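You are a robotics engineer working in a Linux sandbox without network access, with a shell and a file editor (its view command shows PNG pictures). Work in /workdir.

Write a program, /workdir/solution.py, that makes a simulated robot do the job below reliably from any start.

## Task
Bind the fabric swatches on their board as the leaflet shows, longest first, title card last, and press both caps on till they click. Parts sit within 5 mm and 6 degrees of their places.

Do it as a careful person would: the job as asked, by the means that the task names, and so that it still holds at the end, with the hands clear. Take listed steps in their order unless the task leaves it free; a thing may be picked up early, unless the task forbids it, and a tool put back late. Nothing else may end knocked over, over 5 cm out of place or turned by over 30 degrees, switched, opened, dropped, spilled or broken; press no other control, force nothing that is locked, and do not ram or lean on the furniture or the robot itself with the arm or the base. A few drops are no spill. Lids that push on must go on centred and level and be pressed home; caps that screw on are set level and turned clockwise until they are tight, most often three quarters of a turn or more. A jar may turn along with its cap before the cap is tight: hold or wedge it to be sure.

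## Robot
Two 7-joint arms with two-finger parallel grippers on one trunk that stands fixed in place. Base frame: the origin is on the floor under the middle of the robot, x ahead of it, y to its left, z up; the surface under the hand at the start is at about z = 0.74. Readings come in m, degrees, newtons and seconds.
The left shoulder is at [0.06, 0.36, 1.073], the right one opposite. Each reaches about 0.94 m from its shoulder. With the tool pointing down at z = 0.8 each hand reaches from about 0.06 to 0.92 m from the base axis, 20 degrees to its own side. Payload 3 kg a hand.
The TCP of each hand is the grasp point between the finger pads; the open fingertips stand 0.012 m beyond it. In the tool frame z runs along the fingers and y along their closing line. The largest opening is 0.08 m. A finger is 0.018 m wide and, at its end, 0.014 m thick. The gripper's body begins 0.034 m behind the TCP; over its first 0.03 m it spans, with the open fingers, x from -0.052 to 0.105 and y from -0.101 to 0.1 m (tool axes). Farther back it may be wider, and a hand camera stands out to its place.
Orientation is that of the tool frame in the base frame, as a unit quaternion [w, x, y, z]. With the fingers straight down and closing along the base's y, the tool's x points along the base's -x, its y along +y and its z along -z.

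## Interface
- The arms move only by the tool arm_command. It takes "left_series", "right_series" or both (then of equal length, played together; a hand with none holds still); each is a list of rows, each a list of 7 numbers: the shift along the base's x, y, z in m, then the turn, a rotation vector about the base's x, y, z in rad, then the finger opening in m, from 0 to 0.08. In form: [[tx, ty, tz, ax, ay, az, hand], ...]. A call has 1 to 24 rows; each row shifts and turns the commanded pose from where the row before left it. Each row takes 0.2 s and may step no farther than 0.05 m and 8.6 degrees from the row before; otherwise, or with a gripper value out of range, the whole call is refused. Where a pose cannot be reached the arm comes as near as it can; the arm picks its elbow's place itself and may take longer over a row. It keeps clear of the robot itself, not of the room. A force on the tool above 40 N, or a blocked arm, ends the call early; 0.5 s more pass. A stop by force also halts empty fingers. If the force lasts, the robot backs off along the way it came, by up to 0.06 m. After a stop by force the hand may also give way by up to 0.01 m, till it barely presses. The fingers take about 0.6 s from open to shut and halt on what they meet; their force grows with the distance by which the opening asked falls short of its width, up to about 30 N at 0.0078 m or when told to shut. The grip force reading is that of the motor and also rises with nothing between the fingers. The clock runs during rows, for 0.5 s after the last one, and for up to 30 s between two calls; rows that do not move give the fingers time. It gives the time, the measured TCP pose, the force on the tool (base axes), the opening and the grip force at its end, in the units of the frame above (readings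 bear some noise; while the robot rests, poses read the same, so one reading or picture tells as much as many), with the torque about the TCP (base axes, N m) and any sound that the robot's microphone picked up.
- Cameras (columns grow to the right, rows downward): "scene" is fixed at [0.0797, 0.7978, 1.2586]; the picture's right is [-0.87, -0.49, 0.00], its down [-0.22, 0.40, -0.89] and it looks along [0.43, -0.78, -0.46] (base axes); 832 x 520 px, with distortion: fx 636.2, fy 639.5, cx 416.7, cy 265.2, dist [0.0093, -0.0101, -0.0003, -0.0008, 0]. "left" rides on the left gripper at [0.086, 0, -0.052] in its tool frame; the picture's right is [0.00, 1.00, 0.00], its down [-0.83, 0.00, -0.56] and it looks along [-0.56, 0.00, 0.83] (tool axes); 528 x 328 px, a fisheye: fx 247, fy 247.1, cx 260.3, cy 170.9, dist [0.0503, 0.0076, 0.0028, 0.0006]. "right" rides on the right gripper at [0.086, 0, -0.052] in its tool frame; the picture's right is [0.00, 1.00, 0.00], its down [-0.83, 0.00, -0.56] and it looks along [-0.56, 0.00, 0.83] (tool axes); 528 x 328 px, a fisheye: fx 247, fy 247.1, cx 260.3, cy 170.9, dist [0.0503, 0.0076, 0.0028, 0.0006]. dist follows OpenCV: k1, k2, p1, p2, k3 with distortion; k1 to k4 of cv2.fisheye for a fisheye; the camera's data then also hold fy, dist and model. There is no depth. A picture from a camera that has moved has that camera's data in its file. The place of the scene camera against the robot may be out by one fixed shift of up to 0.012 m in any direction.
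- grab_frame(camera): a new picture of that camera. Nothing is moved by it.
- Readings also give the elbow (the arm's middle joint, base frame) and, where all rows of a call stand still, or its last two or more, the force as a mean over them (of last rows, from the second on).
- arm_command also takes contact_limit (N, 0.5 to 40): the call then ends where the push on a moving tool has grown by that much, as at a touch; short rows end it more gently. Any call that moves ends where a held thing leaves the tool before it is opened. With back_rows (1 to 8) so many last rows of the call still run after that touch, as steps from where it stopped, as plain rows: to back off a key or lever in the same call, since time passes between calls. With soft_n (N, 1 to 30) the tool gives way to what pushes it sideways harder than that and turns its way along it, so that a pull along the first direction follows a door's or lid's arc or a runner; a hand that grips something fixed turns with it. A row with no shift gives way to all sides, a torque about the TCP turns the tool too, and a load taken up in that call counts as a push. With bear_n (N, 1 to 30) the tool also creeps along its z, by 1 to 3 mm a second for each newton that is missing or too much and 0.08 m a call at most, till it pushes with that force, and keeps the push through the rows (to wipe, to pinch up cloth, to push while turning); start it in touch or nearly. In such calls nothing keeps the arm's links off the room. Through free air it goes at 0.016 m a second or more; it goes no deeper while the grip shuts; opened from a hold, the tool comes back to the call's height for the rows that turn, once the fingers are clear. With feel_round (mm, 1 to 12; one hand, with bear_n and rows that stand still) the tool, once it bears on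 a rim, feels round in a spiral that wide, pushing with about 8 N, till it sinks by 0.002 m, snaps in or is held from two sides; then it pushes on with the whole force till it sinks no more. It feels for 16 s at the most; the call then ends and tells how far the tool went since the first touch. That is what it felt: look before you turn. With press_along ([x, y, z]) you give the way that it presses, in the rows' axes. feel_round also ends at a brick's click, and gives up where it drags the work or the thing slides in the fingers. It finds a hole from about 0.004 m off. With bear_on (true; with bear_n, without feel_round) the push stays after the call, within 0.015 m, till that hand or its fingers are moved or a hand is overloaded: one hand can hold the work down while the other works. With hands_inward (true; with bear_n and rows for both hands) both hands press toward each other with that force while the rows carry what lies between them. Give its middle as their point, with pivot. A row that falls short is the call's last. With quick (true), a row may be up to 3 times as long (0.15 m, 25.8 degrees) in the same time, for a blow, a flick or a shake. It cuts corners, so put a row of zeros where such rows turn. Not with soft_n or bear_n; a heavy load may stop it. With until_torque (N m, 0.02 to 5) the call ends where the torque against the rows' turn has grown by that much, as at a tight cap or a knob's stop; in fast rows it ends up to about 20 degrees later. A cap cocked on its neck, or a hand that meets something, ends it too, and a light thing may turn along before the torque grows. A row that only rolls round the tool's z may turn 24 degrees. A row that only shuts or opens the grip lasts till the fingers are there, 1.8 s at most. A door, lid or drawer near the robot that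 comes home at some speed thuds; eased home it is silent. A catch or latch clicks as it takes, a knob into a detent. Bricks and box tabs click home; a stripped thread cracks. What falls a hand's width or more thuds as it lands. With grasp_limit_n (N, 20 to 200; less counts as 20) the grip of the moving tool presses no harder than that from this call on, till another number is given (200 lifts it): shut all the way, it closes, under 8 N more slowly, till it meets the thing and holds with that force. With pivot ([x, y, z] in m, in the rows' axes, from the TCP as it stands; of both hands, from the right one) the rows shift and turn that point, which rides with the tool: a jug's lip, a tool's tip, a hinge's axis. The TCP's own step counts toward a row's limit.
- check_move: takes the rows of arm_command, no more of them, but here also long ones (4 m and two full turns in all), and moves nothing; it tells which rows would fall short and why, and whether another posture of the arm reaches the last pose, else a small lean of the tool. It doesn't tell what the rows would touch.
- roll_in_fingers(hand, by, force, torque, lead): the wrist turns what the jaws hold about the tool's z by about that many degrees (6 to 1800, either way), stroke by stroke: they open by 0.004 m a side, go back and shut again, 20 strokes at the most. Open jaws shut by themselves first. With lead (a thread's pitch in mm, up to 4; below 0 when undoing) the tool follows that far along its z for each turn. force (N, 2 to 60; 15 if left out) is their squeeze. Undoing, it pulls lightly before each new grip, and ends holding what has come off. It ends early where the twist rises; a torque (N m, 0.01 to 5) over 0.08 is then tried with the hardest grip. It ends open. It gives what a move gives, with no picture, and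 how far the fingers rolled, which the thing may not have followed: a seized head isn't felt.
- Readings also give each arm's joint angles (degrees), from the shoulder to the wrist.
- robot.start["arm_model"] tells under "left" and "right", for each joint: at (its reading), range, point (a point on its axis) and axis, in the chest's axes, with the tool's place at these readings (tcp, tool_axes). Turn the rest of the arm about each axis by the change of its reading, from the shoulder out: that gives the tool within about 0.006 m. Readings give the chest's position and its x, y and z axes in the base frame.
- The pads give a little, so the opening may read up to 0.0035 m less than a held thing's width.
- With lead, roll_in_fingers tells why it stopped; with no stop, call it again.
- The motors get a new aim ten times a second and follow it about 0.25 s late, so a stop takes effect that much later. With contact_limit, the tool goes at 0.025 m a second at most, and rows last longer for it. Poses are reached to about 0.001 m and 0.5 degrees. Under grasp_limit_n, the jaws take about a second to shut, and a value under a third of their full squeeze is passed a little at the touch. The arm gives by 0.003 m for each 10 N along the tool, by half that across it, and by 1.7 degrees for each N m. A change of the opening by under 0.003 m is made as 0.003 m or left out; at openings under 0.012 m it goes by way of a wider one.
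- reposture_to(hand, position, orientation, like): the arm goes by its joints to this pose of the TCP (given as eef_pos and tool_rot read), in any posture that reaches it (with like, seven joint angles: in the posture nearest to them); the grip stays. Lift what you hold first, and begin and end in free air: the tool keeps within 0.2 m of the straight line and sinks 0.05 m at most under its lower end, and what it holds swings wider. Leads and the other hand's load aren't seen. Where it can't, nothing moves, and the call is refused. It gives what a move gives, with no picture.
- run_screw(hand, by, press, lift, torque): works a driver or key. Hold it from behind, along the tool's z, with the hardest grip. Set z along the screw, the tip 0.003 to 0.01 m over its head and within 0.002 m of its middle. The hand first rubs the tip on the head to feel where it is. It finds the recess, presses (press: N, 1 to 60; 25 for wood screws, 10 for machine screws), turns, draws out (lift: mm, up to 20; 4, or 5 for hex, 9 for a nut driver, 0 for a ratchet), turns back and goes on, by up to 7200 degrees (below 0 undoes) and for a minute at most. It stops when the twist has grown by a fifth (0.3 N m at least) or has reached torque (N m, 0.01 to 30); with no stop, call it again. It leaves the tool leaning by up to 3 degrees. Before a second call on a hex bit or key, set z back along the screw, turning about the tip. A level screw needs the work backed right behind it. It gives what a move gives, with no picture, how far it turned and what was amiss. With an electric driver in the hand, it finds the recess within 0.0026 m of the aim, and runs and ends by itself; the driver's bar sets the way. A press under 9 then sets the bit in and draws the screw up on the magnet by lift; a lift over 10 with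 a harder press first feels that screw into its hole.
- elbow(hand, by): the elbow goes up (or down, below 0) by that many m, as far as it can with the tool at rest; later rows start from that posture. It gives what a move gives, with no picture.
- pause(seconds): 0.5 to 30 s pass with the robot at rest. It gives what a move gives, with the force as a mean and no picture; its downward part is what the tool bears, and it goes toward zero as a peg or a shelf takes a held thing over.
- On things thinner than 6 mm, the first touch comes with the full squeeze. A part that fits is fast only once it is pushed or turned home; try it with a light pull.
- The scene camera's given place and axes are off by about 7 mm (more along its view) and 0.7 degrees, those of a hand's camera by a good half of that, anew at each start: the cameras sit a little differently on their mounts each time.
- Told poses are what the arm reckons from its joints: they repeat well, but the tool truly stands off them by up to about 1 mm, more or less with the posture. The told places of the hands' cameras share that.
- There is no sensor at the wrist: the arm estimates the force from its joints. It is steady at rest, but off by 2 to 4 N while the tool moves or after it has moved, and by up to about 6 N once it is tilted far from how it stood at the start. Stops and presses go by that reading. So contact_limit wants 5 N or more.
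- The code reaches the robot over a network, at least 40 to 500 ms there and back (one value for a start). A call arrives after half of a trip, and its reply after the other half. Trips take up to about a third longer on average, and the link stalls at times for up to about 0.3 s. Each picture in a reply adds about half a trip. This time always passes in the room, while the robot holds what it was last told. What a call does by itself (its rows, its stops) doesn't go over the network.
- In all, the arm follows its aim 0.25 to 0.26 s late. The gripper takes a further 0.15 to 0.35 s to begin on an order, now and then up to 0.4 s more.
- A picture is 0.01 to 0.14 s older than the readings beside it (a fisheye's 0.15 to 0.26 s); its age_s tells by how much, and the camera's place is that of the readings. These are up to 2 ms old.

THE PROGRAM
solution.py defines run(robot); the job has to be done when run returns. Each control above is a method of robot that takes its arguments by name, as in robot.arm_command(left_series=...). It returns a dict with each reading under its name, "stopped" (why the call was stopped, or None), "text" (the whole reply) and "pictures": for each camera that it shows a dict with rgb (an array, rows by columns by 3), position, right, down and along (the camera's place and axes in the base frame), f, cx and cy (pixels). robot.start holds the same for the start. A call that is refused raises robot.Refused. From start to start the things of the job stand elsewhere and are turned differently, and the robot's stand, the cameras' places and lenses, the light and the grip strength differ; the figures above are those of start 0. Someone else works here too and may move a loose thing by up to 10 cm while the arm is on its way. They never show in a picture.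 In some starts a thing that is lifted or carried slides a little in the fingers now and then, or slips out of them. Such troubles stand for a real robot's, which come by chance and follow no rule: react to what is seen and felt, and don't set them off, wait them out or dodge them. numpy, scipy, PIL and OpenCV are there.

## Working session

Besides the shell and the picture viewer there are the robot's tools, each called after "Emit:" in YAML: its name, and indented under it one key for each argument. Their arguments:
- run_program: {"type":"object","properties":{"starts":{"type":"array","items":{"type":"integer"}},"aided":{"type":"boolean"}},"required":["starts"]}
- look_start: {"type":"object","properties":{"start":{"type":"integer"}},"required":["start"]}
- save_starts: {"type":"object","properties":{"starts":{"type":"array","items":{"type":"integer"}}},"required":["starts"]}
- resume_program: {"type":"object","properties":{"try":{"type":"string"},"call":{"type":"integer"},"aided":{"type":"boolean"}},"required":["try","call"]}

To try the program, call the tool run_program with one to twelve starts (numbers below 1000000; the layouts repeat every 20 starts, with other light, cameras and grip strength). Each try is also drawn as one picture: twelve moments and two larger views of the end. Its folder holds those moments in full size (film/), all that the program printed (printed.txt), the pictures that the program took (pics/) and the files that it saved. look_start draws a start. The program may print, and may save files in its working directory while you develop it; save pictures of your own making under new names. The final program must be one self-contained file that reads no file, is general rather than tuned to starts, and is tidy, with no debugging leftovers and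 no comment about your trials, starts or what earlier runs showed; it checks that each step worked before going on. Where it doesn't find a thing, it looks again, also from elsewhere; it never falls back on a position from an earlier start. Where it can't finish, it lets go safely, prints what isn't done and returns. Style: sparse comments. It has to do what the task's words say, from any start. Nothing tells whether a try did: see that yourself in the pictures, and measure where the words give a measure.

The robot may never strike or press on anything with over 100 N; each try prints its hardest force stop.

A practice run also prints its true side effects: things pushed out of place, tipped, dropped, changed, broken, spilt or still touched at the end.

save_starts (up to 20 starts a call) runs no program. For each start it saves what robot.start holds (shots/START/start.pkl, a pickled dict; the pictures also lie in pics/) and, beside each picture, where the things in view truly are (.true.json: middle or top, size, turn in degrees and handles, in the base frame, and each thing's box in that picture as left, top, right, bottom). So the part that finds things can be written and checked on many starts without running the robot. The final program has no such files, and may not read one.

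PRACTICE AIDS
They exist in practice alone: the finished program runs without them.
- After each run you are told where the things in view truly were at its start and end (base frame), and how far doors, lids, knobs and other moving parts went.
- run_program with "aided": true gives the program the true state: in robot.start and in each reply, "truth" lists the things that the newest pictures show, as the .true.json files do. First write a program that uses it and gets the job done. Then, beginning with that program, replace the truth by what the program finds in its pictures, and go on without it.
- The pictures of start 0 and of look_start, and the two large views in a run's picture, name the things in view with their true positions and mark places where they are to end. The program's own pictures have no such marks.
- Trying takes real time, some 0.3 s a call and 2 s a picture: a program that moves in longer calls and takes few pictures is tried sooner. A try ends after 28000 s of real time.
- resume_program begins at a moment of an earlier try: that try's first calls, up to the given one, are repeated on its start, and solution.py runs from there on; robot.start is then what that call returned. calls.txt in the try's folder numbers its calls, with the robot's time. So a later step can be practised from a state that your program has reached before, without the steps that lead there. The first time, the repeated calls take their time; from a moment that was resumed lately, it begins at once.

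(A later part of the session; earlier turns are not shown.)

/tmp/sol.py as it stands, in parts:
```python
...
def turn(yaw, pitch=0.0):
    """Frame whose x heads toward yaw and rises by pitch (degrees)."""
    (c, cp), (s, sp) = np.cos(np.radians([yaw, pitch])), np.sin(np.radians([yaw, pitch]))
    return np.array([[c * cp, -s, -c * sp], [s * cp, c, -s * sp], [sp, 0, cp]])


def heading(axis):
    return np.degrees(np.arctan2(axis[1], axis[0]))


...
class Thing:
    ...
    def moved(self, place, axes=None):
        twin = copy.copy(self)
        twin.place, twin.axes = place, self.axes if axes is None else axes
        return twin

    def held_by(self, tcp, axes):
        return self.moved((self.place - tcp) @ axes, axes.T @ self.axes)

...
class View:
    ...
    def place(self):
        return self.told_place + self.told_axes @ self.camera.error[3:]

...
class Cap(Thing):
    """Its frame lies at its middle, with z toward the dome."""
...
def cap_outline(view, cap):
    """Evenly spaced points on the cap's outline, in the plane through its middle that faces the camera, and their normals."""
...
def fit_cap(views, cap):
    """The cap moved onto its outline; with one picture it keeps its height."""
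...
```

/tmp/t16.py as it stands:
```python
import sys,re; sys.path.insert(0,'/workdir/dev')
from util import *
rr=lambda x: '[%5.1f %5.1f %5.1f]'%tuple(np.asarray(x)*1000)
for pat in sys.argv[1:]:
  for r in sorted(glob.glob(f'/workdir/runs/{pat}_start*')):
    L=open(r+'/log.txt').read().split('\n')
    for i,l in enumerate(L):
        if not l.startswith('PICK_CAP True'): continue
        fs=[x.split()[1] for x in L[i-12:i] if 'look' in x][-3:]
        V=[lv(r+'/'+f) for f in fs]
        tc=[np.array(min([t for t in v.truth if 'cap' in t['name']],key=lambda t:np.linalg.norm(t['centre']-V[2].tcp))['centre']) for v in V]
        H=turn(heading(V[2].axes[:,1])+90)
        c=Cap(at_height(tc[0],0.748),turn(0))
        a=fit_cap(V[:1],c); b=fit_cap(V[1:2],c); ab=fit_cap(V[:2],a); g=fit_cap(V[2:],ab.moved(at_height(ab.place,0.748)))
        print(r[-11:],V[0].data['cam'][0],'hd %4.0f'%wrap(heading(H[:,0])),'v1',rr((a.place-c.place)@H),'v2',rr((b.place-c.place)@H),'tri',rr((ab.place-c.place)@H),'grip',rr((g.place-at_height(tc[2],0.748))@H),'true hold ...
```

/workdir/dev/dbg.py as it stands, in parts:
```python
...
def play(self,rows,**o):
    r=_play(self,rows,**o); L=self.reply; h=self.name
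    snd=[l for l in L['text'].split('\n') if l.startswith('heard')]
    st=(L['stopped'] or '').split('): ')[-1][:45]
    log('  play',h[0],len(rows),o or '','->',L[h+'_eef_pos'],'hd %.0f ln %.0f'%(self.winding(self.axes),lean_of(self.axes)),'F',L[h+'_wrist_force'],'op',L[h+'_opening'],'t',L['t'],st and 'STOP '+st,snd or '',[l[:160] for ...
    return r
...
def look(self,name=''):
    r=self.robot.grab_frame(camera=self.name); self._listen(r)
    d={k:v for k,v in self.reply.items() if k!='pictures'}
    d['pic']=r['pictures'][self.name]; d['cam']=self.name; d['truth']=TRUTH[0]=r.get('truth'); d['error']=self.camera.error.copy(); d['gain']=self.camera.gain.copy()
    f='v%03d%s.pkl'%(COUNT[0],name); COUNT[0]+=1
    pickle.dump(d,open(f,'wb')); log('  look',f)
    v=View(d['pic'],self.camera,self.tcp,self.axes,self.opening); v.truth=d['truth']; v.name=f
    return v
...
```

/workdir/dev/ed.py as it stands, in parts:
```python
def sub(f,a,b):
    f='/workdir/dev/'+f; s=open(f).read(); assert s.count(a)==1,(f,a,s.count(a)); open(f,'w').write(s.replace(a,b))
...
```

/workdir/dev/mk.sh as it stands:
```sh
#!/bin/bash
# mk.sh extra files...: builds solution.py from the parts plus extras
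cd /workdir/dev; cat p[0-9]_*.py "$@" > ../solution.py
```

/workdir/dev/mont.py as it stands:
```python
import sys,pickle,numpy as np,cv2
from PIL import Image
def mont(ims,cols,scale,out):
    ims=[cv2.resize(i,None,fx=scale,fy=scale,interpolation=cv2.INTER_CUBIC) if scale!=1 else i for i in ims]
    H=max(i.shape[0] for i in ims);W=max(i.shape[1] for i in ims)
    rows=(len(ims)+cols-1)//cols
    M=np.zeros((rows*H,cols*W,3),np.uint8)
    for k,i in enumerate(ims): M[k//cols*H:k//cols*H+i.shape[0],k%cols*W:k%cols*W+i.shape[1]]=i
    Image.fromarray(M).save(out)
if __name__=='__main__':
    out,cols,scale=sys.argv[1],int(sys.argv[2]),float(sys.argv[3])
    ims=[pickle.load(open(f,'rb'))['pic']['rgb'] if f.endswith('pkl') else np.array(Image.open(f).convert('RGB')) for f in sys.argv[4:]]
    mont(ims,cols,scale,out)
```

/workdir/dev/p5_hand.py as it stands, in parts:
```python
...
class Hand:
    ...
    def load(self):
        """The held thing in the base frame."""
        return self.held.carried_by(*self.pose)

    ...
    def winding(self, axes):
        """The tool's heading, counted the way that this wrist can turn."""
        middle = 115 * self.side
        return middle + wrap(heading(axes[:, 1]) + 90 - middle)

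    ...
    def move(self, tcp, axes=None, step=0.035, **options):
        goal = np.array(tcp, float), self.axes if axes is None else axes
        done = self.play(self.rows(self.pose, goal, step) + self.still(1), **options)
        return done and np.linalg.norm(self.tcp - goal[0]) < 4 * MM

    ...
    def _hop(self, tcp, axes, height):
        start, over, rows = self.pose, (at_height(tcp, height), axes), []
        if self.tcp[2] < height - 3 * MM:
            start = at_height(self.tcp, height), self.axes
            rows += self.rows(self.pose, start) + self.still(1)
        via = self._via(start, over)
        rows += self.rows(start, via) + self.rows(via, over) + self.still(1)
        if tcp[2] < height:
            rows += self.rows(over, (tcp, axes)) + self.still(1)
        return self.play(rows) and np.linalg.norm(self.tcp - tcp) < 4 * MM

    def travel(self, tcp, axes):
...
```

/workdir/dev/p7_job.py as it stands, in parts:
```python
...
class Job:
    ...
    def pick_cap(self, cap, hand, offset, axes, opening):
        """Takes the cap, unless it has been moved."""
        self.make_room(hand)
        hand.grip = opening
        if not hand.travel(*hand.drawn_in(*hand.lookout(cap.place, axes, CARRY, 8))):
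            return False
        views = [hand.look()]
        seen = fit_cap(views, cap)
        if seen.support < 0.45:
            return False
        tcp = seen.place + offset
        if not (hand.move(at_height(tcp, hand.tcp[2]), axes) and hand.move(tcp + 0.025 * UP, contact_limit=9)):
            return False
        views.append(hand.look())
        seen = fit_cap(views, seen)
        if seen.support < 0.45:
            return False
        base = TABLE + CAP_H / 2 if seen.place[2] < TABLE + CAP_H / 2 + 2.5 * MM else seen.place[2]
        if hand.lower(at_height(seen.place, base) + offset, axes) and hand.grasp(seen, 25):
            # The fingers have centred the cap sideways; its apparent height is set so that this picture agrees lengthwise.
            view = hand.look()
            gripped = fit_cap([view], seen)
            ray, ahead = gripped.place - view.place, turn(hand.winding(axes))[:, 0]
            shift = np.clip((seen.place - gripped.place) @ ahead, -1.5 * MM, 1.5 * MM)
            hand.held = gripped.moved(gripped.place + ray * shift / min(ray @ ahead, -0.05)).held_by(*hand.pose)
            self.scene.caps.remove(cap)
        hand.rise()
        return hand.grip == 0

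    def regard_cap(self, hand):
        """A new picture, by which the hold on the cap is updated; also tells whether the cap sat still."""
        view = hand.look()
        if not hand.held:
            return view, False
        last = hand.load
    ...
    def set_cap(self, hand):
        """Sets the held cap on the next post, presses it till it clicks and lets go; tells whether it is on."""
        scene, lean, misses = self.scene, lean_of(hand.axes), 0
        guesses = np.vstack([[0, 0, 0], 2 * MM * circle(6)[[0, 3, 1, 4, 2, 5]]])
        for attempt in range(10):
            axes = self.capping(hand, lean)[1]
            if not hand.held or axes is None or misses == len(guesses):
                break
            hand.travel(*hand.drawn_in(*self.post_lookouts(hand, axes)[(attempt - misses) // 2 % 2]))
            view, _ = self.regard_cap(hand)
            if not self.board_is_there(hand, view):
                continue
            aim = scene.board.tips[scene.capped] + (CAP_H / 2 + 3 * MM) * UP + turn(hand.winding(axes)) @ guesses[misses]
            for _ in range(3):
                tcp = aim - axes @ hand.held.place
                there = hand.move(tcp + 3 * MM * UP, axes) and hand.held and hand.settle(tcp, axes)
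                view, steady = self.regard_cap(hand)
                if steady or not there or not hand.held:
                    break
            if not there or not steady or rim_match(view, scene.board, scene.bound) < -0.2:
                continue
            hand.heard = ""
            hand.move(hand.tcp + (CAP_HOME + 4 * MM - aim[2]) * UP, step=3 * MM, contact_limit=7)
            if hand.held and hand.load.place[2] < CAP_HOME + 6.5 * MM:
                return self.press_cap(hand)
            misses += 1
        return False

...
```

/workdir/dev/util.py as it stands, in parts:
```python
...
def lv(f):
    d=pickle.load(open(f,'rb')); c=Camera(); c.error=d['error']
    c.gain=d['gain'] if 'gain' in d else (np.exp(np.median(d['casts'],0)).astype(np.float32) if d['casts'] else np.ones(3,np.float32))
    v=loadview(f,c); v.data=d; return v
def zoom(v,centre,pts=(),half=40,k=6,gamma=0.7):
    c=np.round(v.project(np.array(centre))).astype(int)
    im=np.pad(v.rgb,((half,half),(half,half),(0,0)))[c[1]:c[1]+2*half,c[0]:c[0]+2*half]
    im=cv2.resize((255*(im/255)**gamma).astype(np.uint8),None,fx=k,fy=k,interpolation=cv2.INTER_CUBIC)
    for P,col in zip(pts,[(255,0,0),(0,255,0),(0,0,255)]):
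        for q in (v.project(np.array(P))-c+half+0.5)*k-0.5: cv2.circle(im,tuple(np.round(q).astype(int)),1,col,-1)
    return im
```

Emit:
resume_program:
  try: "024_start47"
  call: 506
  aided: true

```text
start 47: the program ran to its end; ended at 1164 s after 3 calls; force stops 2, the hardest at 40 N; side effects: swatch cover is still touched; swatch cap is still touched; picture: runs/028_start47/film.png
truly, at the start (base frame, m): swatch board middle [0.625, 0.07, 0.771], turned -93.0 degrees; fabric swatch middle [0.656, -0.175, 0.753], turned -80.0 degrees; fabric swatch middle [0.644, 0.35, 0.753], turned -103.0 degrees; fabric swatch middle [0.603, 0.181, 0.753], turned -103.0 degrees; fabric swatch middle [0.686, -0.346, 0.753], turned -80.0 degrees; fabric swatch middle [0.664, 0.435, 0.753], turned -103.0 degrees; fabric swatch middle [0.641, -0.089, 0.753], turned -80.0 degrees; fabric swatch middle [0.624, 0.265, 0.753], turned -103.0 degrees; title card middle [0.671, -0.261, 0.753], turned -80.0 degrees; brass cap middle [0.42, -0.003, 0.748], turned -173.0 degrees; brass cap middle [0.611, 0.001, 0.748], turned 154.0 degrees; card rest middle [0.634, 0.308, 0.745], turned -103.0 degrees; card rest middle [0.663, -0.218, 0.745], turned -80.0 degrees; swatch leaflet middle [0.88, 0.083, 0.873], turned -96.0 degrees
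truly, at the end (base frame, m): swatch board middle [0.615, 0.068, 0.771], turned -93.0 degrees; fabric swatch middle [0.612, 0.068, 0.754], turned -94.0 degrees; fabric swatch middle [0.619, 0.068, 0.759], turned -94.0 degrees; fabric swatch middle [0.626, 0.068, 0.764], turned -94.0 degrees; fabric swatch middle [0.634, 0.067, 0.769], turned -94.0 degrees; fabric swatch middle [0.642, 0.067, 0.775], turned -94.0 degrees; fabric swatch middle [0.649, 0.066, 0.78], turned -94.0 degrees; fabric swatch middle [0.656, 0.065, 0.785], turned -93.0 degrees; title card middle [0.664, 0.064, 0.79], turned -93.0 degrees; brass cap middle [0.42, -0.003, 0.748], turned -173.0 degrees; brass cap middle [0.699, 0.089, 0.8], turned 130.0 degrees; swatch leaflet middle [0.88, 0.083, 0.873], turned -96.0 degrees; card rest middle [0.634, 0.308, 0.745], turned -103.0 degrees; card rest middle [0.662, -0.208, 0.745], turned -81.0 degrees; mitten pack middle [0.59, -0.73, 0.748], turned -4.0 degrees; folded bib middle [0.45, -0.73, 0.748], turned 3.0 degrees
truly, parts that move: teal mailer left inner wall turns from 90 (shut) to 0 (open) degrees: 0 at the start, 0 to 0 on the way, 0 at the end
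left [0.6949, 0.0821, 0.8165] [0.4, -0.4, 2.2]
None None None []
[('swatch board', [0.625, 0.069, 0.771], 0, -94.0), ('brass cap', [0.42, -0.003, 0.748], 0, -173.0), ('brass cap', [0.696, 0.083, 0.81], 0, 122.0)]
1161.5 [0.6973, 0.0881, 0.8055] 0.016 ['the left tool went since the first touch: [0.0023, 0.0059, -0.0106]', 'stopped in row 4 (left hand): it sank and bears again, or is held from two sides; the commanded pose is now the measured one']
[('swatch board', [0.615, 0.068, 0.771], 0, -93.0), ('brass cap', [0.42, -0.003, 0.748], 0, -173.0), ('brass cap', [0.698, 0.088, 0.8], 29, 130.0)]
1163.3 [0.6988, 0.0882, 0.8049] 0.016 ["stopped in row 4 (left hand): the force on the tool changed by as much as was asked; the commanded pose now lies on the row's line, as far along as the tool got"]
[('swatch board', [0.615, 0.068, 0.771], 0, -93.0), ('brass cap', [0.42, -0.003, 0.748], 0, -173.0), ('brass cap', [0.699, 0.089, 0.8], 29, 130.0)]
```

Emit:
resume_program:
  try: "024_start48"
  call: 245
  aided: true

```text
start 48: the program ran to its end; ended at 356 s after 3 calls; force stops 0; side effects: swatch cap is still touched; picture: runs/029_start48/film.png
truly, at the start (base frame, m): swatch board middle [0.676, 0.111, 0.771], turned -97.0 degrees; fabric swatch middle [0.634, -0.122, 0.753], turned -84.0 degrees; fabric swatch middle [0.714, 0.429, 0.753], turned -74.0 degrees; fabric swatch middle [0.763, 0.262, 0.753], turned -74.0 degrees; fabric swatch middle [0.654, -0.295, 0.753], turned -84.0 degrees; fabric swatch middle [0.69, 0.512, 0.753], turned -74.0 degrees; fabric swatch middle [0.625, -0.036, 0.753], turned -84.0 degrees; fabric swatch middle [0.739, 0.345, 0.753], turned -74.0 degrees; title card middle [0.644, -0.208, 0.753],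 turned -84.0 degrees; brass cap middle [0.515, 0.123, 0.748], turned 83.0 degrees; brass cap middle [0.794, -0.124, 0.748], turned -140.0 degrees; card rest middle [0.639, -0.165, 0.745], turned -84.0 degrees; card rest middle [0.727, 0.387, 0.745], turned -74.0 degrees
truly, at the end (base frame, m): swatch board middle [0.679, 0.116, 0.771], turned -94.0 degrees; fabric swatch middle [0.676, 0.116, 0.754], turned -95.0 degrees; fabric swatch middle [0.684, 0.117, 0.759], turned -95.0 degrees; fabric swatch middle [0.691, 0.116, 0.764], turned -95.0 degrees; fabric swatch middle [0.698, 0.116, 0.769], turned -95.0 degrees; fabric swatch middle [0.705, 0.114, 0.774], turned -94.0 degrees; fabric swatch middle [0.713, 0.114, 0.779], turned -95.0 degrees; fabric swatch middle [0.721, 0.113, 0.784], turned -95.0 degrees; title card middle [0.728, 0.112, 0.789], turned -95.0 degrees; brass cap middle [0.748, 0.127, 0.8], turned 93.0 degrees; brass cap middle [0.794, -0.124, 0.748], turned -140.0 degrees; swatch leaflet middle [0.976, 0.102, 0.873], turned -91.0 degrees; card rest middle [0.727, 0.387, 0.745], turned -74.0 degrees; mitten pack middle [0.64, -0.68, 0.748], turned -4.0 degrees; folded bib middle [0.5, -0.68, 0.748], turned 3.0 degrees; card rest middle [0.639, -0.165, 0.745], turned -84.0 degrees
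truly, parts that move: teal mailer left inner wall turns from 90 (shut) to 0 (open) degrees: 0 at the start, 0 to 0 on the way, 0 at the end
left [0.7441, 0.1232, 0.8165] [-0.6, -0.2, 0.9]
None None None []
[('swatch board', [0.677, 0.113, 0.771], 0, -96.0), ('brass cap', [0.745, 0.123, 0.81], 0, 102.0), ('brass cap', [0.794, -0.124, 0.748], 0, -140.0)]
355.0 [0.7456, 0.1275, 0.8063] 0.0158 ['the left tool went since the first touch: [0.0011, 0.0047, -0.0019]', 'heard: snap', 'stopped in row 4 (left hand): it sank and bears again, or is held from two sides; the commanded pose is now the measured one']
[('swatch board', [0.678, 0.117, 0.771], 0, -94.0), ('brass cap', [0.747, 0.128, 0.8], 0, 94.0), ('brass cap', [0.794, -0.124, 0.748], 0, -140.0)]
356.5 [0.7464, 0.1269, 0.8061] 0.0158 ["stopped in row 4 (left hand): the force on the tool changed by as much as was asked; the commanded pose now lies on the row's line, as far along as the tool got"]
[('swatch board', [0.679, 0.116, 0.771], 0, -94.0), ('brass cap', [0.748, 0.127, 0.8], 0, 93.0), ('brass cap', [0.794, -0.124, 0.748], 0, -140.0)]
```

```bash
cd /workdir; dev/mk.sh dbg.py; cat dev/util.py; python /tmp/t15.py 024 | grep 1st; python /tmp/t16.py 024
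```

```text
import sys,glob,pickle,os,json,time
import numpy as np
sys.path.insert(0,'/workdir/dev')
from mont import mont
src=''.join(open(f).read() for f in sorted(glob.glob('/workdir/dev/p[0-9]_*.py')))
open('/tmp/sol.py','w').write(src)
sys.path.insert(0,'/tmp')
from sol import *
def loadview(f,cam):
    d=pickle.load(open(f,'rb')); h=d['cam']; q=d[h+'_tool_rot']
    v=View(d['pic'],cam,np.array(d[h+'_eef_pos']),Rotation.from_quat([q[1],q[2],q[3],q[0]]).as_matrix(),d[h+'_opening'])
    v.truth=d.get('truth'); v.name=f
    return v
def truth(s):
    seen={}
    for c in ['scene','left','right']:
        for t in json.load(open(f'/workdir/shots/{s%20}/pics/000_{c}.true.json'))['things']:
            seen[(t['name'],tuple(t['centre']))]=t
    return list(seen.values())
def tcards(T):
    o=[]
    for t in T:
        if t['name'] in('fabric swatch','title card'):
            L=t['size'][1];y=t['yaw']+90
            o.append((L,np.array(t['centre'])+turn(y)[:,0]*(L/2-0.013),y))
    return o
SURV=[r for r in sorted(glob.glob('/workdir/runs/00[67]_start*')) if not r.endswith('start4')]
def lv(f):
    d=pickle.load(open(f,'rb')); c=Camera(); c.error=d['error']
    c.gain=d['gain'] if 'gain' in d else (np.exp(np.median(d['casts'],0)).astype(np.float32) if d['casts'] else np.ones(3,np.float32))
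    v=loadview(f,c); v.data=d; return v
def zoom(v,centre,pts=(),half=40,k=6,gamma=0.7):
    c=np.round(v.project(np.array(centre))).astype(int)
    im=np.pad(v.rgb,((half,half),(half,half),(0,0)))[c[1]:c[1]+2*half,c[0]:c[0]+2*half]
    im=cv2.resize((255*(im/255)**gamma).astype(np.uint8),None,fx=k,fy=k,interpolation=cv2.INTER_CUBIC)
    for P,col in zip(pts,[(255,0,0),(0,255,0),(0,0,255)]):
        for q in (v.project(np.array(P))-c+half+0.5)*k-0.5: cv2.circle(im,tuple(np.round(q).astype(int)),1,col,-1)
    return im
024_start40 l 1st 0 ok   hd  -26 ln   5 hold  [-0.3, -0.0, -6.5] true [0.8, -0.9, -6.9] tilt 0 post err [-1.5, 0.3] cap-post [-0.2, -0.6]
024_start40 l 1st 1 ok   hd  -35 ln   5 hold  [-0.5, 0.3, -6.6] true [0.6, -0.5, -7.3] tilt 0 post err [-1.0, 0.5] cap-post [0.4, -0.5]
024_start41 r 1st 0 MISS hd   39 ln   5 hold  [-0.1, 0.4, -6.9] true [1.6, 0.0, -6.3] tilt 0 post err [0.1, 0.2] cap-post [1.8, -0.2]
024_start41 r 1st 1 ok   hd  -43 ln   5 hold  [-0.4, -0.3, -14.5] true [0.3, 0.3, -14.8] tilt 2 post err [-0.2, -1.4] cap-post [0.3, -1.1]
024_start42 l 1st 0 MISS hd   27 ln   5 hold  [0.3, -0.7, -6.1] true [-0.9, -0.4, -6.4] tilt 1 post err [1.3, -1.5] cap-post [0.6, -2.0]
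024_start42 r 1st 1 ok   hd   43 ln   5 hold  [-0.1, -0.9, -6.5] true [0.0, -0.1, -6.0] tilt 1 post err [0.1, -0.2] cap-post [0.4, 0.5]
024_start43 l 1st 0 MISS hd  -29 ln   5 hold  [-0.4, 0.2, -8.0] true [0.4, -0.3, -5.6] tilt 0 post err [2.3, 0.1] cap-post [3.0, -0.5]
024_start43 r 1st 1 ok   hd  -41 ln   5 hold  [0.2, -1.3, -6.6] true [0.5, 0.4, -6.5] tilt 1 post err [-0.1, -1.0] cap-post [0.2, 0.7]
024_start44 r 1st 0 ok   hd   24 ln   5 hold  [0.4, -1.1, -6.4] true [1.0, 0.7, -6.0] tilt 0 post err [-1.1, -1.5] cap-post [-0.7, -0.2]
024_start44 r 1st 1 ok   hd   42 ln   5 hold  [0.1, -1.2, -6.7] true [0.2, 0.5, -6.3] tilt 0 post err [-0.6, -0.3] cap-post [-0.6, 1.2]
024_start45 r 1st 0 MISS hd   20 ln   5 hold  [0.1, -0.3, -6.4] true [0.3, 0.8, -5.1] tilt 1 post err [1.3, -0.6] cap-post [1.6, 0.7]
024_start45 l 1st 1 ok   hd  -39 ln   5 hold  [0.3, 1.2, -5.8] true [0.2, -0.1, -5.6] tilt 0 post err [-1.1, 1.9] cap-post [-0.9, 0.8]
024_start46 r 1st 0 ok   hd  -16 ln   5 hold  [0.6, 0.2, -7.2] true [0.6, 0.2, -7.0] tilt 0 post err [0.4, 0.4] cap-post [0.4, -0.1]
024_start46 l 1st 1 ok   hd  -30 ln   5 hold  [0.1, 0.5, -7.4] true [0.7, 0.2, -7.1] tilt 0 post err [-0.6, -0.3] cap-post [0.2, -0.7]
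024_start47 l 1st 0 MISS hd   26 ln   5 hold  [-0.9, -0.9, -8.5] true [1.1, -0.3, -7.0] tilt 0 post err [1.1, 0.1] cap-post [3.5, 1.3]
024_start47 r 1st 0 ok   hd   44 ln   5 hold  [-0.9, -1.6, -6.1] true [-0.4, 0.8, -6.2] tilt 0 post err [-0.7, -0.9] cap-post [-0.5, 1.6]
024_start47 r 1st 1 ok   hd   33 ln   5 hold  [-0.6, -1.5, -5.4] true [-0.7, 1.1, -5.8] tilt 1 post err [-1.4, -2.2] cap-post [-1.6, 0.4]
024_start48 l 1st 0 MISS hd   21 ln   5 hold  [-0.1, -1.5, -6.5] true [0.9, -0.4, -6.3] tilt 0 post err [-1.6, 0.5] cap-post [-0.3, 1.4]
024_start48 l 1st 0 ok   hd   21 ln   5 hold  [0.0, -1.0, -6.7] true [0.5, -0.5, -7.2] tilt 0 post err [-1.2, 0.7] cap-post [-0.7, 0.4]
024_start48 r 1st 1 ok   hd   44 ln  23 hold  [-0.7, 0.3, -8.5] true [-1.3, 0.7, -10.4] tilt 0 post err [0.6, -0.1] cap-post [-0.4, 0.3]
024_start49 r 1st 0 ok   hd -121 ln -14 hold  [0.1, -1.0, -6.8] true [0.1, -0.4, -7.3] tilt 1 post err [-0.2, -0.3] cap-post [-0.3, 0.4]
024_start49 r 1st 1 ok   hd   47 ln  14 hold  [0.4, -0.0, -7.3] true [0.3, -0.0, -8.2] tilt 0 post err [-0.0, 0.0] cap-post [0.3, -0.4]
024_start40 l hd    0 v1 [ -0.8   0.5   0.0] v2 [ -0.6   0.1   0.0] tri [ -0.9   0.3  -0.1] grip [ -1.2   0.2   0.0] true hold [  0.6  -0.3  -6.8] moved [  0.0   0.0   0.0]
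024_start40 l hd   30 v1 [ -0.7   0.7   0.0] v2 [ -0.5   0.5   0.0] tri [ -0.8   0.6  -0.4] grip [ -0.9   1.0   0.0] true hold [  0.2  -0.7  -6.7] moved [  0.0   0.0   0.0]
024_start41 r hd   10 v1 [ -1.1   0.1   0.0] v2 [ -0.6  -0.1   0.0] tri [ -1.2  -0.0  -0.7] grip [ -1.0   0.2  -0.0] true hold [  1.0   0.1  -6.7] moved [  0.0   0.0   0.0]
024_start41 r hd    0 v1 [ -0.8  -0.1   0.0] v2 [ -0.3   0.1   0.0] tri [ -0.9   0.0  -0.7] grip [ -0.8  -0.3  -0.0] true hold [  0.3   0.4  -6.6] moved [  0.0   1.0   0.0]
024_start42 l hd    0 v1 [  0.6  -0.5  -0.0] v2 [  1.1  -0.5  -0.0] tri [  0.7  -0.5  -0.4] grip [  0.8  -1.1  -0.0] true hold [ -0.4   0.5  -6.1] moved [  0.0   0.0   0.0]
024_start42 r hd  -30 v1 [  0.4  -0.7  -0.0] v2 [  0.8  -1.4  -0.0] tri [  0.1  -1.1  -0.8] grip [  0.6  -0.4  -0.0] true hold [ -0.6  -0.4  -6.4] moved [ -0.4  -1.4   0.0]
024_start43 l hd   80 v1 [ -1.3  -1.6   0.0] v2 [ -0.9  -1.8   0.0] tri [ -1.4  -1.7  -0.5] grip [ -0.6  -0.7  -0.0] true hold [  0.4  -0.3  -6.5] moved [ -0.6  -2.1   0.0]
024_start43 r hd  -50 v1 [ -0.2  -1.1   0.0] v2 [  0.0  -0.9  -0.0] tri [ -0.3  -1.0  -0.4] grip [ -0.4  -1.1  -0.0] true hold [  0.6  -0.2  -6.6] moved [  0.1  -1.4   0.0]
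024_start44 r hd    0 v1 [ -0.7  -1.5   0.0] v2 [ -0.3  -1.5   0.0] tri [ -0.7  -1.5  -0.4] grip [ -0.7  -1.6  -0.0] true hold [  1.0   0.5  -6.4] moved [ -0.0  -1.0   0.0]
024_start44 r hd   10 v1 [ -0.2  -1.3   0.0] v2 [  0.1  -1.6  -0.0] tri [ -0.3  -1.5  -0.5] grip [  0.1  -1.8  -0.0] true hold [  0.1   0.6  -6.5] moved [ -0.2  -1.0   0.0]
024_start45 r hd    0 v1 [  0.4   0.3  -0.0] v2 [  0.9   0.0  -0.0] tri [  0.1   0.1  -0.9] grip [  0.6  -0.7  -0.0] true hold [  0.0   0.4  -6.1] moved [  0.0   1.0   0.0]
024_start45 l hd   30 v1 [  0.6   1.4  -0.0] v2 [  0.4   1.7  -0.0] tri [  0.7   1.6   0.5] grip [ -0.8   1.6   0.0] true hold [  0.1  -0.4  -6.5] moved [  0.5   0.9   0.0]
024_start46 r hd   10 v1 [  0.0   0.6  -0.0] v2 [  0.6   0.1  -0.0] tri [ -0.1   0.4  -0.7] grip [  0.5   0.3  -0.0] true hold [  0.7  -0.1  -6.7] moved [  0.0   0.0   0.0]
024_start46 l hd    0 v1 [ -0.8   0.0   0.0] v2 [ -0.3   0.2   0.0] tri [ -0.9   0.1  -0.7] grip [ -0.5   0.3  -0.0] true hold [  1.0   0.1  -7.1] moved [  0.0   0.0   0.0]
024_start47 l hd   70 v1 [ -0.9  -2.0   0.0] v2 [ -0.3  -2.0   0.0] tri [ -1.0  -2.0  -0.3] grip [ -5.0   0.1   0.0] true hold [  1.2   0.2  -6.8] moved [ -0.3  -2.2   0.0]
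024_start47 r hd    0 v1 [ -0.3  -2.1   0.0] v2 [  0.0  -2.1  -0.0] tri [ -0.3  -2.1  -0.4] grip [ -1.0  -2.1   0.0] true hold [ -0.5   0.3  -6.6] moved [ -0.0  -2.0   0.0]
024_start47 r hd   10 v1 [  0.1  -2.5  -0.0] v2 [  0.1  -2.4  -0.0] tri [  0.2  -2.4   0.1] grip [ -0.3  -1.9   0.0] true hold [ -1.2   0.2  -6.0] moved [ -0.3  -2.0   0.0]
024_start48 l hd   -0 v1 [ -1.2  -0.4   0.0] v2 [ -1.1  -0.9   0.0] tri [ -1.2  -0.8  -0.1] grip [ -1.8  -0.8   0.0] true hold [  1.1  -0.7  -7.0] moved [  0.0  -1.0   0.0]
024_start48 l hd    0 v1 [ -1.0   0.1   0.0] v2 [ -1.0  -0.6   0.0] tri [ -1.0  -0.3  -0.0] grip [ -1.6  -0.6   0.0] true hold [  1.0  -0.4  -7.2] moved [ -0.0  -1.0   0.0]
024_start48 r hd  -10 v1 [  0.3   0.8  -0.0] v2 [ -0.8   0.2   0.0] tri [  0.7   0.4   3.1] grip [ -1.0   0.2   0.0] true hold [ -1.6   0.2 -11.6] moved [ -0.2   1.0   0.0]
024_start49 r hd  160 v1 [  0.5  -0.2  -0.0] v2 [  0.2  -0.0  -0.0] tri [  0.7  -0.1   0.3] grip [ -1.1  -0.2   0.0] true hold [ -0.1  -0.9  -7.4] moved [  0.3  -0.9   0.0]
024_start49 r hd  -30 v1 [ -0.7  -0.4   0.0] v2 [ -1.0  -0.5   0.0] tri [ -0.6  -0.4   0.7] grip [ -1.2  -0.5   0.0] true hold [  1.0   0.5  -8.0] moved [  0.0   0.0   0.0]
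```

```bash
cd /workdir; grep -n "CALIBRATE" runs/024_start4[37]/log.txt; sed -n 340,392p runs/024_start43/log.txt | cut -c1-130; sed -n 700,722p runs/024_start47/log.txt | cut -c1-130
```

```text
runs/024_start43/log.txt:17:CALIBRATE ('left', True, [0.08, 0.03, -0.16], [1.2, 3.1, 4.5])
runs/024_start43/log.txt:35:CALIBRATE ('right', True, [-0.12, 0.15, 0.18], [-0.2, 2.3, -0.8])
runs/024_start47/log.txt:17:CALIBRATE ('left', True, [0.04, -0.19, -0.17], [-2.2, -2.1, -2.0])
runs/024_start47/log.txt:35:CALIBRATE ('right', True, [-0.32, 0.26, 0.37], [-1.9, 2.5, 3.4])
  play l 3 {'contact_limit': 9} -> [0.4377, 0.2336, 0.7793] hd 80 ln 5 F [-0.3, -0.3, 1.9] op 0.0344 t 415.6   
  look v077.pkl
  play l 7 {'contact_limit': 9} -> [0.4376, 0.2336, 0.7545] hd 80 ln 5 F [0.4, 0.4, 2.8] op 0.0344 t 419.1   
  play l 4 {'grasp_limit_n': 25} -> [0.4376, 0.2337, 0.7545] hd 80 ln 5 F [0.4, 0.4, 2.8] op 0.0156 t 421.5   
  look v078.pkl
  play l 4  -> [0.4376, 0.2333, 0.8402] hd 80 ln 5 F [1.2, -1.4, -0.9] op 0.0156 t 423.7   
PICK_CAP True
  play l 19  -> [0.6232, -0.0036, 0.8352] hd -28 ln 5 F [1.0, 0.4, 2.1] op 0.0156 t 428.5   
  look v079.pkl
REGARD_CAP [-0.4, 0.2, -8.0]
  board ([691.5, 7.6, 802.0], 14.0, 31.5, 0.9)
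  play l 4  -> [0.6877, 0.0232, 0.8238] hd -29 ln 5 F [0.1, -0.6, 0.4] op 0.0156 t 430.9   
  play l 1  -> [0.6881, 0.022, 0.8214] hd -29 ln 5 F [0.3, -0.2, 0.8] op 0.0156 t 432.0   
  play l 1  -> [0.688, 0.022, 0.8212] hd -29 ln 5 F [0.3, -0.3, 0.8] op 0.0156 t 433.0   
  play l 1  -> [0.688, 0.022, 0.8212] hd -29 ln 5 F [0.1, -0.1, 0.9] op 0.0156 t 434.1   
  play l 1  -> [0.6884, 0.0233, 0.8206] hd -29 ln 5 F [-0.2, -0.3, 1.1] op 0.0156 t 435.1   
  play l 1  -> [0.6877, 0.0229, 0.8208] hd -29 ln 5 F [0.4, -0.1, 1.0] op 0.0156 t 436.2   
  play l 1  -> [0.6878, 0.0224, 0.8206] hd -29 ln 5 F [0.4, 0.0, 1.2] op 0.0156 t 437.2   
  look v080.pkl
REGARD_CAP [-0.4, 0.2, -8.0]
  play l 5 {'contact_limit': 7} -> [0.6881, 0.0227, 0.8157] hd -29 ln 5 F [0.2, 0.0, 2.5] op 0.0156 t 439.7 STOP the force on the 
  play l 7  -> [0.6255, 0.0092, 0.8351] hd -38 ln 5 F [-0.3, 0.3, 1.5] op 0.0156 t 442.0   
  look v081.pkl
REGARD_CAP [-0.4, 0.2, -8.0]
  board ([691.4, 7.7, 802.0], 14.1, 31.5, 0.8)
  play l 3  -> [0.689, 0.0216, 0.8237] hd -38 ln 5 F [0.0, 0.2, 0.6] op 0.0156 t 444.1   
  play l 1  -> [0.6897, 0.0203, 0.8209] hd -38 ln 5 F [-0.1, -0.3, 1.1] op 0.0156 t 445.1   
  play l 1  -> [0.6891, 0.0216, 0.8214] hd -38 ln 5 F [0.2, -0.7, 1.6] op 0.0156 t 446.2   
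  play l 1  -> [0.6891, 0.0216, 0.8214] hd -38 ln 5 F [0.2, -0.7, 1.7] op 0.0156 t 447.3   
  play l 1  -> [0.6891, 0.0216, 0.8214] hd -38 ln 5 F [0.2, -0.7, 1.5] op 0.0156 t 448.3   
  play l 1  -> [0.6892, 0.0208, 0.8214] hd -38 ln 5 F [-0.2, 0.1, 1.4] op 0.0156 t 449.4   
  play l 1  -> [0.6894, 0.0208, 0.8202] hd -38 ln 5 F [-0.4, 0.1, 1.4] op 0.0156 t 450.4   
  play l 1  -> [0.6891, 0.0218, 0.8211] hd -38 ln 5 F [0.1, 0.1, 1.0] op 0.0156 t 451.5   
  play l 1  -> [0.6896, 0.0211, 0.821] hd -38 ln 5 F [-0.3, 0.4, 1.2] op 0.0156 t 452.6   
  look v082.pkl
REGARD_CAP [-0.4, 0.2, -8.0]
  play l 5 {'contact_limit': 7} -> [0.6897, 0.0207, 0.8157] hd -38 ln 5 F [-0.1, 0.2, 2.7] op 0.0156 t 455.1 STOP the force on the
  play l 7  -> [0.6256, 0.009, 0.8349] hd -38 ln 5 F [-0.2, 0.3, 1.6] op 0.0156 t 457.5   
  look v083.pkl
REGARD_CAP [-0.4, 0.2, -8.0]
  board ([691.5, 7.6, 802.0], 14.1, 31.5, 0.8)
  play l 3  -> [0.6855, 0.0236, 0.8238] hd -38 ln 5 F [-0.6, -0.2, -0.3] op 0.0156 t 459.5   
  play l 1  -> [0.6865, 0.024, 0.8212] hd -38 ln 5 F [-0.9, 0.2, 1.2] op 0.0156 t 460.6   
  play l 1  -> [0.6865, 0.024, 0.8215] hd -38 ln 5 F [-0.9, 0.1, 1.4] op 0.0156 t 461.6   
  play l 1  -> [0.6858, 0.0236, 0.8204] hd -38 ln 5 F [-0.7, 0.5, 1.0] op 0.0156 t 462.7   
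  play l 1  -> [0.6862, 0.0238, 0.8209] hd -38 ln 5 F [-0.9, 0.6, 1.0] op 0.0156 t 463.8   
  look v084.pkl
REGARD_CAP [-0.4, 0.2, -8.0]
  play l 5 {'contact_limit': 7} -> [0.686, 0.0238, 0.8126] hd -38 ln 5 F [-1.2, 0.8, 1.6] op 0.0156 t 466.2   
  play l 6 {'contact_limit': 14} -> [0.6865, 0.0236, 0.806] hd -38 ln 5 F [-0.3, 0.8, 0.9] op 0.0156 t 468.2 STOP the force on the
  play l 4  -> [0.6865, 0.0235, 0.8061] hd -38 ln 5 F [0.0, 0.7, 2.1] op 0.0256 t 470.1   
  play l 7  -> [0.6441, 0.058, 0.8358] hd -38 ln 5 F [0.2, -0.6, 1.8] op 0.0256 t 472.3   
  look v085.pkl
PICK_CAP True
  play l 11  -> [0.6643, 0.0053, 0.8347] hd 27 ln 5 F [0.3, -1.7, 0.8] op 0.0163 t 1128.4   
  look v137.pkl
REGARD_CAP [-0.9, -4.5, -8.5]
  board ([693.5, 64.8, 802.0], -3.2, 32.1, 0.8)
  play l 4  -> [0.6929, 0.0852, 0.8248] hd 26 ln 5 F [-0.3, -1.0, 1.4] op 0.0163 t 1130.7   
  play l 1  -> [0.6927, 0.0851, 0.8212] hd 26 ln 5 F [0.7, -0.2, 0.7] op 0.0163 t 1131.8   
  play l 1  -> [0.6931, 0.0853, 0.8215] hd 26 ln 5 F [-0.3, 0.6, 0.4] op 0.0163 t 1132.9   
  look v138.pkl
REGARD_CAP [-0.9, -0.9, -8.5]
  play l 2  -> [0.6952, 0.082, 0.8241] hd 26 ln 5 F [-0.1, 0.5, 1.1] op 0.0163 t 1134.7   
  play l 1  -> [0.6953, 0.0821, 0.8221] hd 26 ln 5 F [0.7, -1.2, 1.5] op 0.0163 t 1135.8   
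  play l 1  -> [0.6943, 0.0819, 0.8208] hd 26 ln 5 F [-0.6, 0.2, 0.4] op 0.0163 t 1136.9   
  play l 1  -> [0.6944, 0.0818, 0.822] hd 26 ln 5 F [-0.6, -1.0, 0.2] op 0.0163 t 1138.0   
  play l 1  -> [0.6944, 0.0818, 0.8219] hd 26 ln 5 F [-0.7, -0.9, 0.2] op 0.0163 t 1139.1   
  play l 1  -> [0.6947, 0.0831, 0.8209] hd 26 ln 5 F [0.4, -0.2, 1.8] op 0.0163 t 1140.2   
  play l 1  -> [0.6951, 0.0818, 0.8212] hd 26 ln 5 F [-1.0, -1.1, 1.3] op 0.0163 t 1141.3   
  play l 1  -> [0.6952, 0.0819, 0.8212] hd 26 ln 5 F [-1.1, -1.1, 1.4] op 0.0163 t 1142.3   
  play l 1  -> [0.6949, 0.0828, 0.822] hd 26 ln 5 F [-1.2, -0.8, 1.0] op 0.0163 t 1143.4   
  look v139.pkl
REGARD_CAP [-0.9, -0.9, -8.5]
  play l 5 {'contact_limit': 7} -> [0.6949, 0.0822, 0.8165] hd 26 ln 5 F [0.4, -0.4, 2.2] op 0.0163 t 1146.0 STOP the force on the
  play l 9  -> [0.6636, 0.0055, 0.8345] hd 26 ln 5 F [-0.8, 0.0, 1.5] op 0.0163 t 1148.8   
```

```bash
cd /workdir; cat > /tmp/t17.py <<'E'
import sys; sys.path.insert(0,'/workdir/dev')
from util import *
from PIL import Image
ims=[]
for f in sys.argv[1:]:
    v=lv('/workdir/runs/'+f+'.pkl')
    T=[t for t in v.truth if 'cap' in t['name']]; t=min(T,key=lambda t:np.linalg.norm(t['centre']-v.tcp))
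    c=Cap(np.array(t['centre']),turn(0)); g=fit_cap([v],c)
    print(f,np.round((g.place-c.place)@turn(heading(v.axes[:,1])+90)*1000,1),g.support)
    ims.append(zoom(v,c.place,[cap_outline(v,c)[0],cap_outline(v,g)[0]],half=40,k=5))
Image.fromarray(np.vstack([np.hstack(ims[i:i+3]) for i in range(0,len(ims),3)])).save('/tmp/m.png')
E
python /tmp/t17.py 024_start47/v136 024_start47/v137 024_start47/v138 024_start43/v078 024_start43/v079 024_start43/v080
```

```text
024_start47/v136 [-2.5 -7.   0. ] 0.156221694192579
024_start47/v137 [ 0.6 -1.4 -0. ] 0.6633597832454242
024_start47/v138 [ 0.7 -1.4 -0. ] 0.6288408055630995
024_start43/v078 [-0.6 -0.7  0. ] 0.6122229436177357
024_start43/v079 [ 1.9  0.6 -0. ] 0.5653210234486348
024_start43/v080 [ 2.7  0.4 -0. ] 0.48435960165583425
```

View /tmp/m.png

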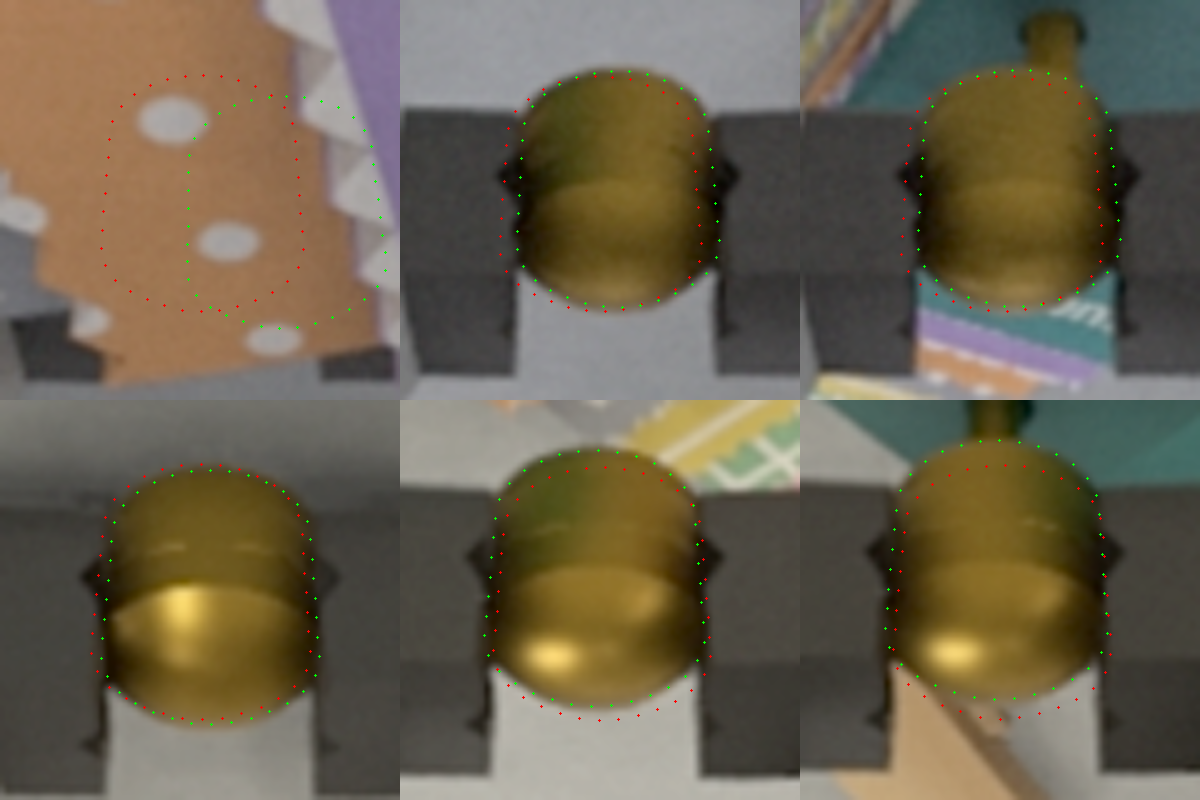

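```bash
cd /workdir/dev; cat ed.py; python - <<'E'
from ed import *
sub('p7_job.py','''            # The fingers have centred the cap sideways; its apparent height is set so that this picture agrees lengthwise.
            view = hand.look()
            gripped = fit_cap([view], seen)
            ray, ahead = gripped.place - view.place, turn(hand.winding(axes))[:, 0]
            shift = np.clip((seen.place - gripped.place) @ ahead, -1.5 * MM, 1.5 * MM)
            hand.held = gripped.moved(gripped.place + ray * shift / min(ray @ ahead, -0.05)).held_by(*hand.pose)
            self.scene.caps.remove(cap)
''','''            self.scene.caps.remove(cap)
            view = hand.look()
            gripped = fit_cap([view], seen)
            if hand.held and gripped.support > 0.35:
                # The fingers have centred the cap sideways; its height is set so that this picture agrees lengthwise.
                ray, ahead = gripped.place - view.place, turn(hand.winding(axes))[:, 0]
                shift = np.clip((seen.place - gripped.place) @ ahead, -1.5 * MM, 1.5 * MM)
                hand.held = gripped.moved(gripped.place + ray * shift / min(ray @ ahead, -0.05)).held_by(*hand.pose)
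''')
sub('p7_job.py','''* UP, step=3 * MM, contact_limit=7)
            if hand.held and hand.load.place[2] < CAP_HOME''','''* UP, step=1.2 * MM, contact_limit=7)
            if hand.held and hand.load.place[2] < CAP_HOME''')
sub('p5_hand.py','''        return self.play(rows) and np.linalg.norm(self.tcp - tcp) < 4 * MM
''','''        return self.play(rows) and (np.linalg.norm(self.tcp - tcp) < 3 * MM or self.move(tcp, axes))
''')
E
./mk.sh dbg.py inject.py
```

```text
def sub(f,a,b):
    f='/workdir/dev/'+f; s=open(f).read(); assert s.count(a)==1,(f,a,s.count(a)); open(f,'w').write(s.replace(a,b))
def cut(f,a,b,new):
    f='/workdir/dev/'+f; s=open(f).read(); i=s.index(a); j=s.index(b,i) if b else len(s); open(f,'w').write(s[:i]+new+s[j:])
```

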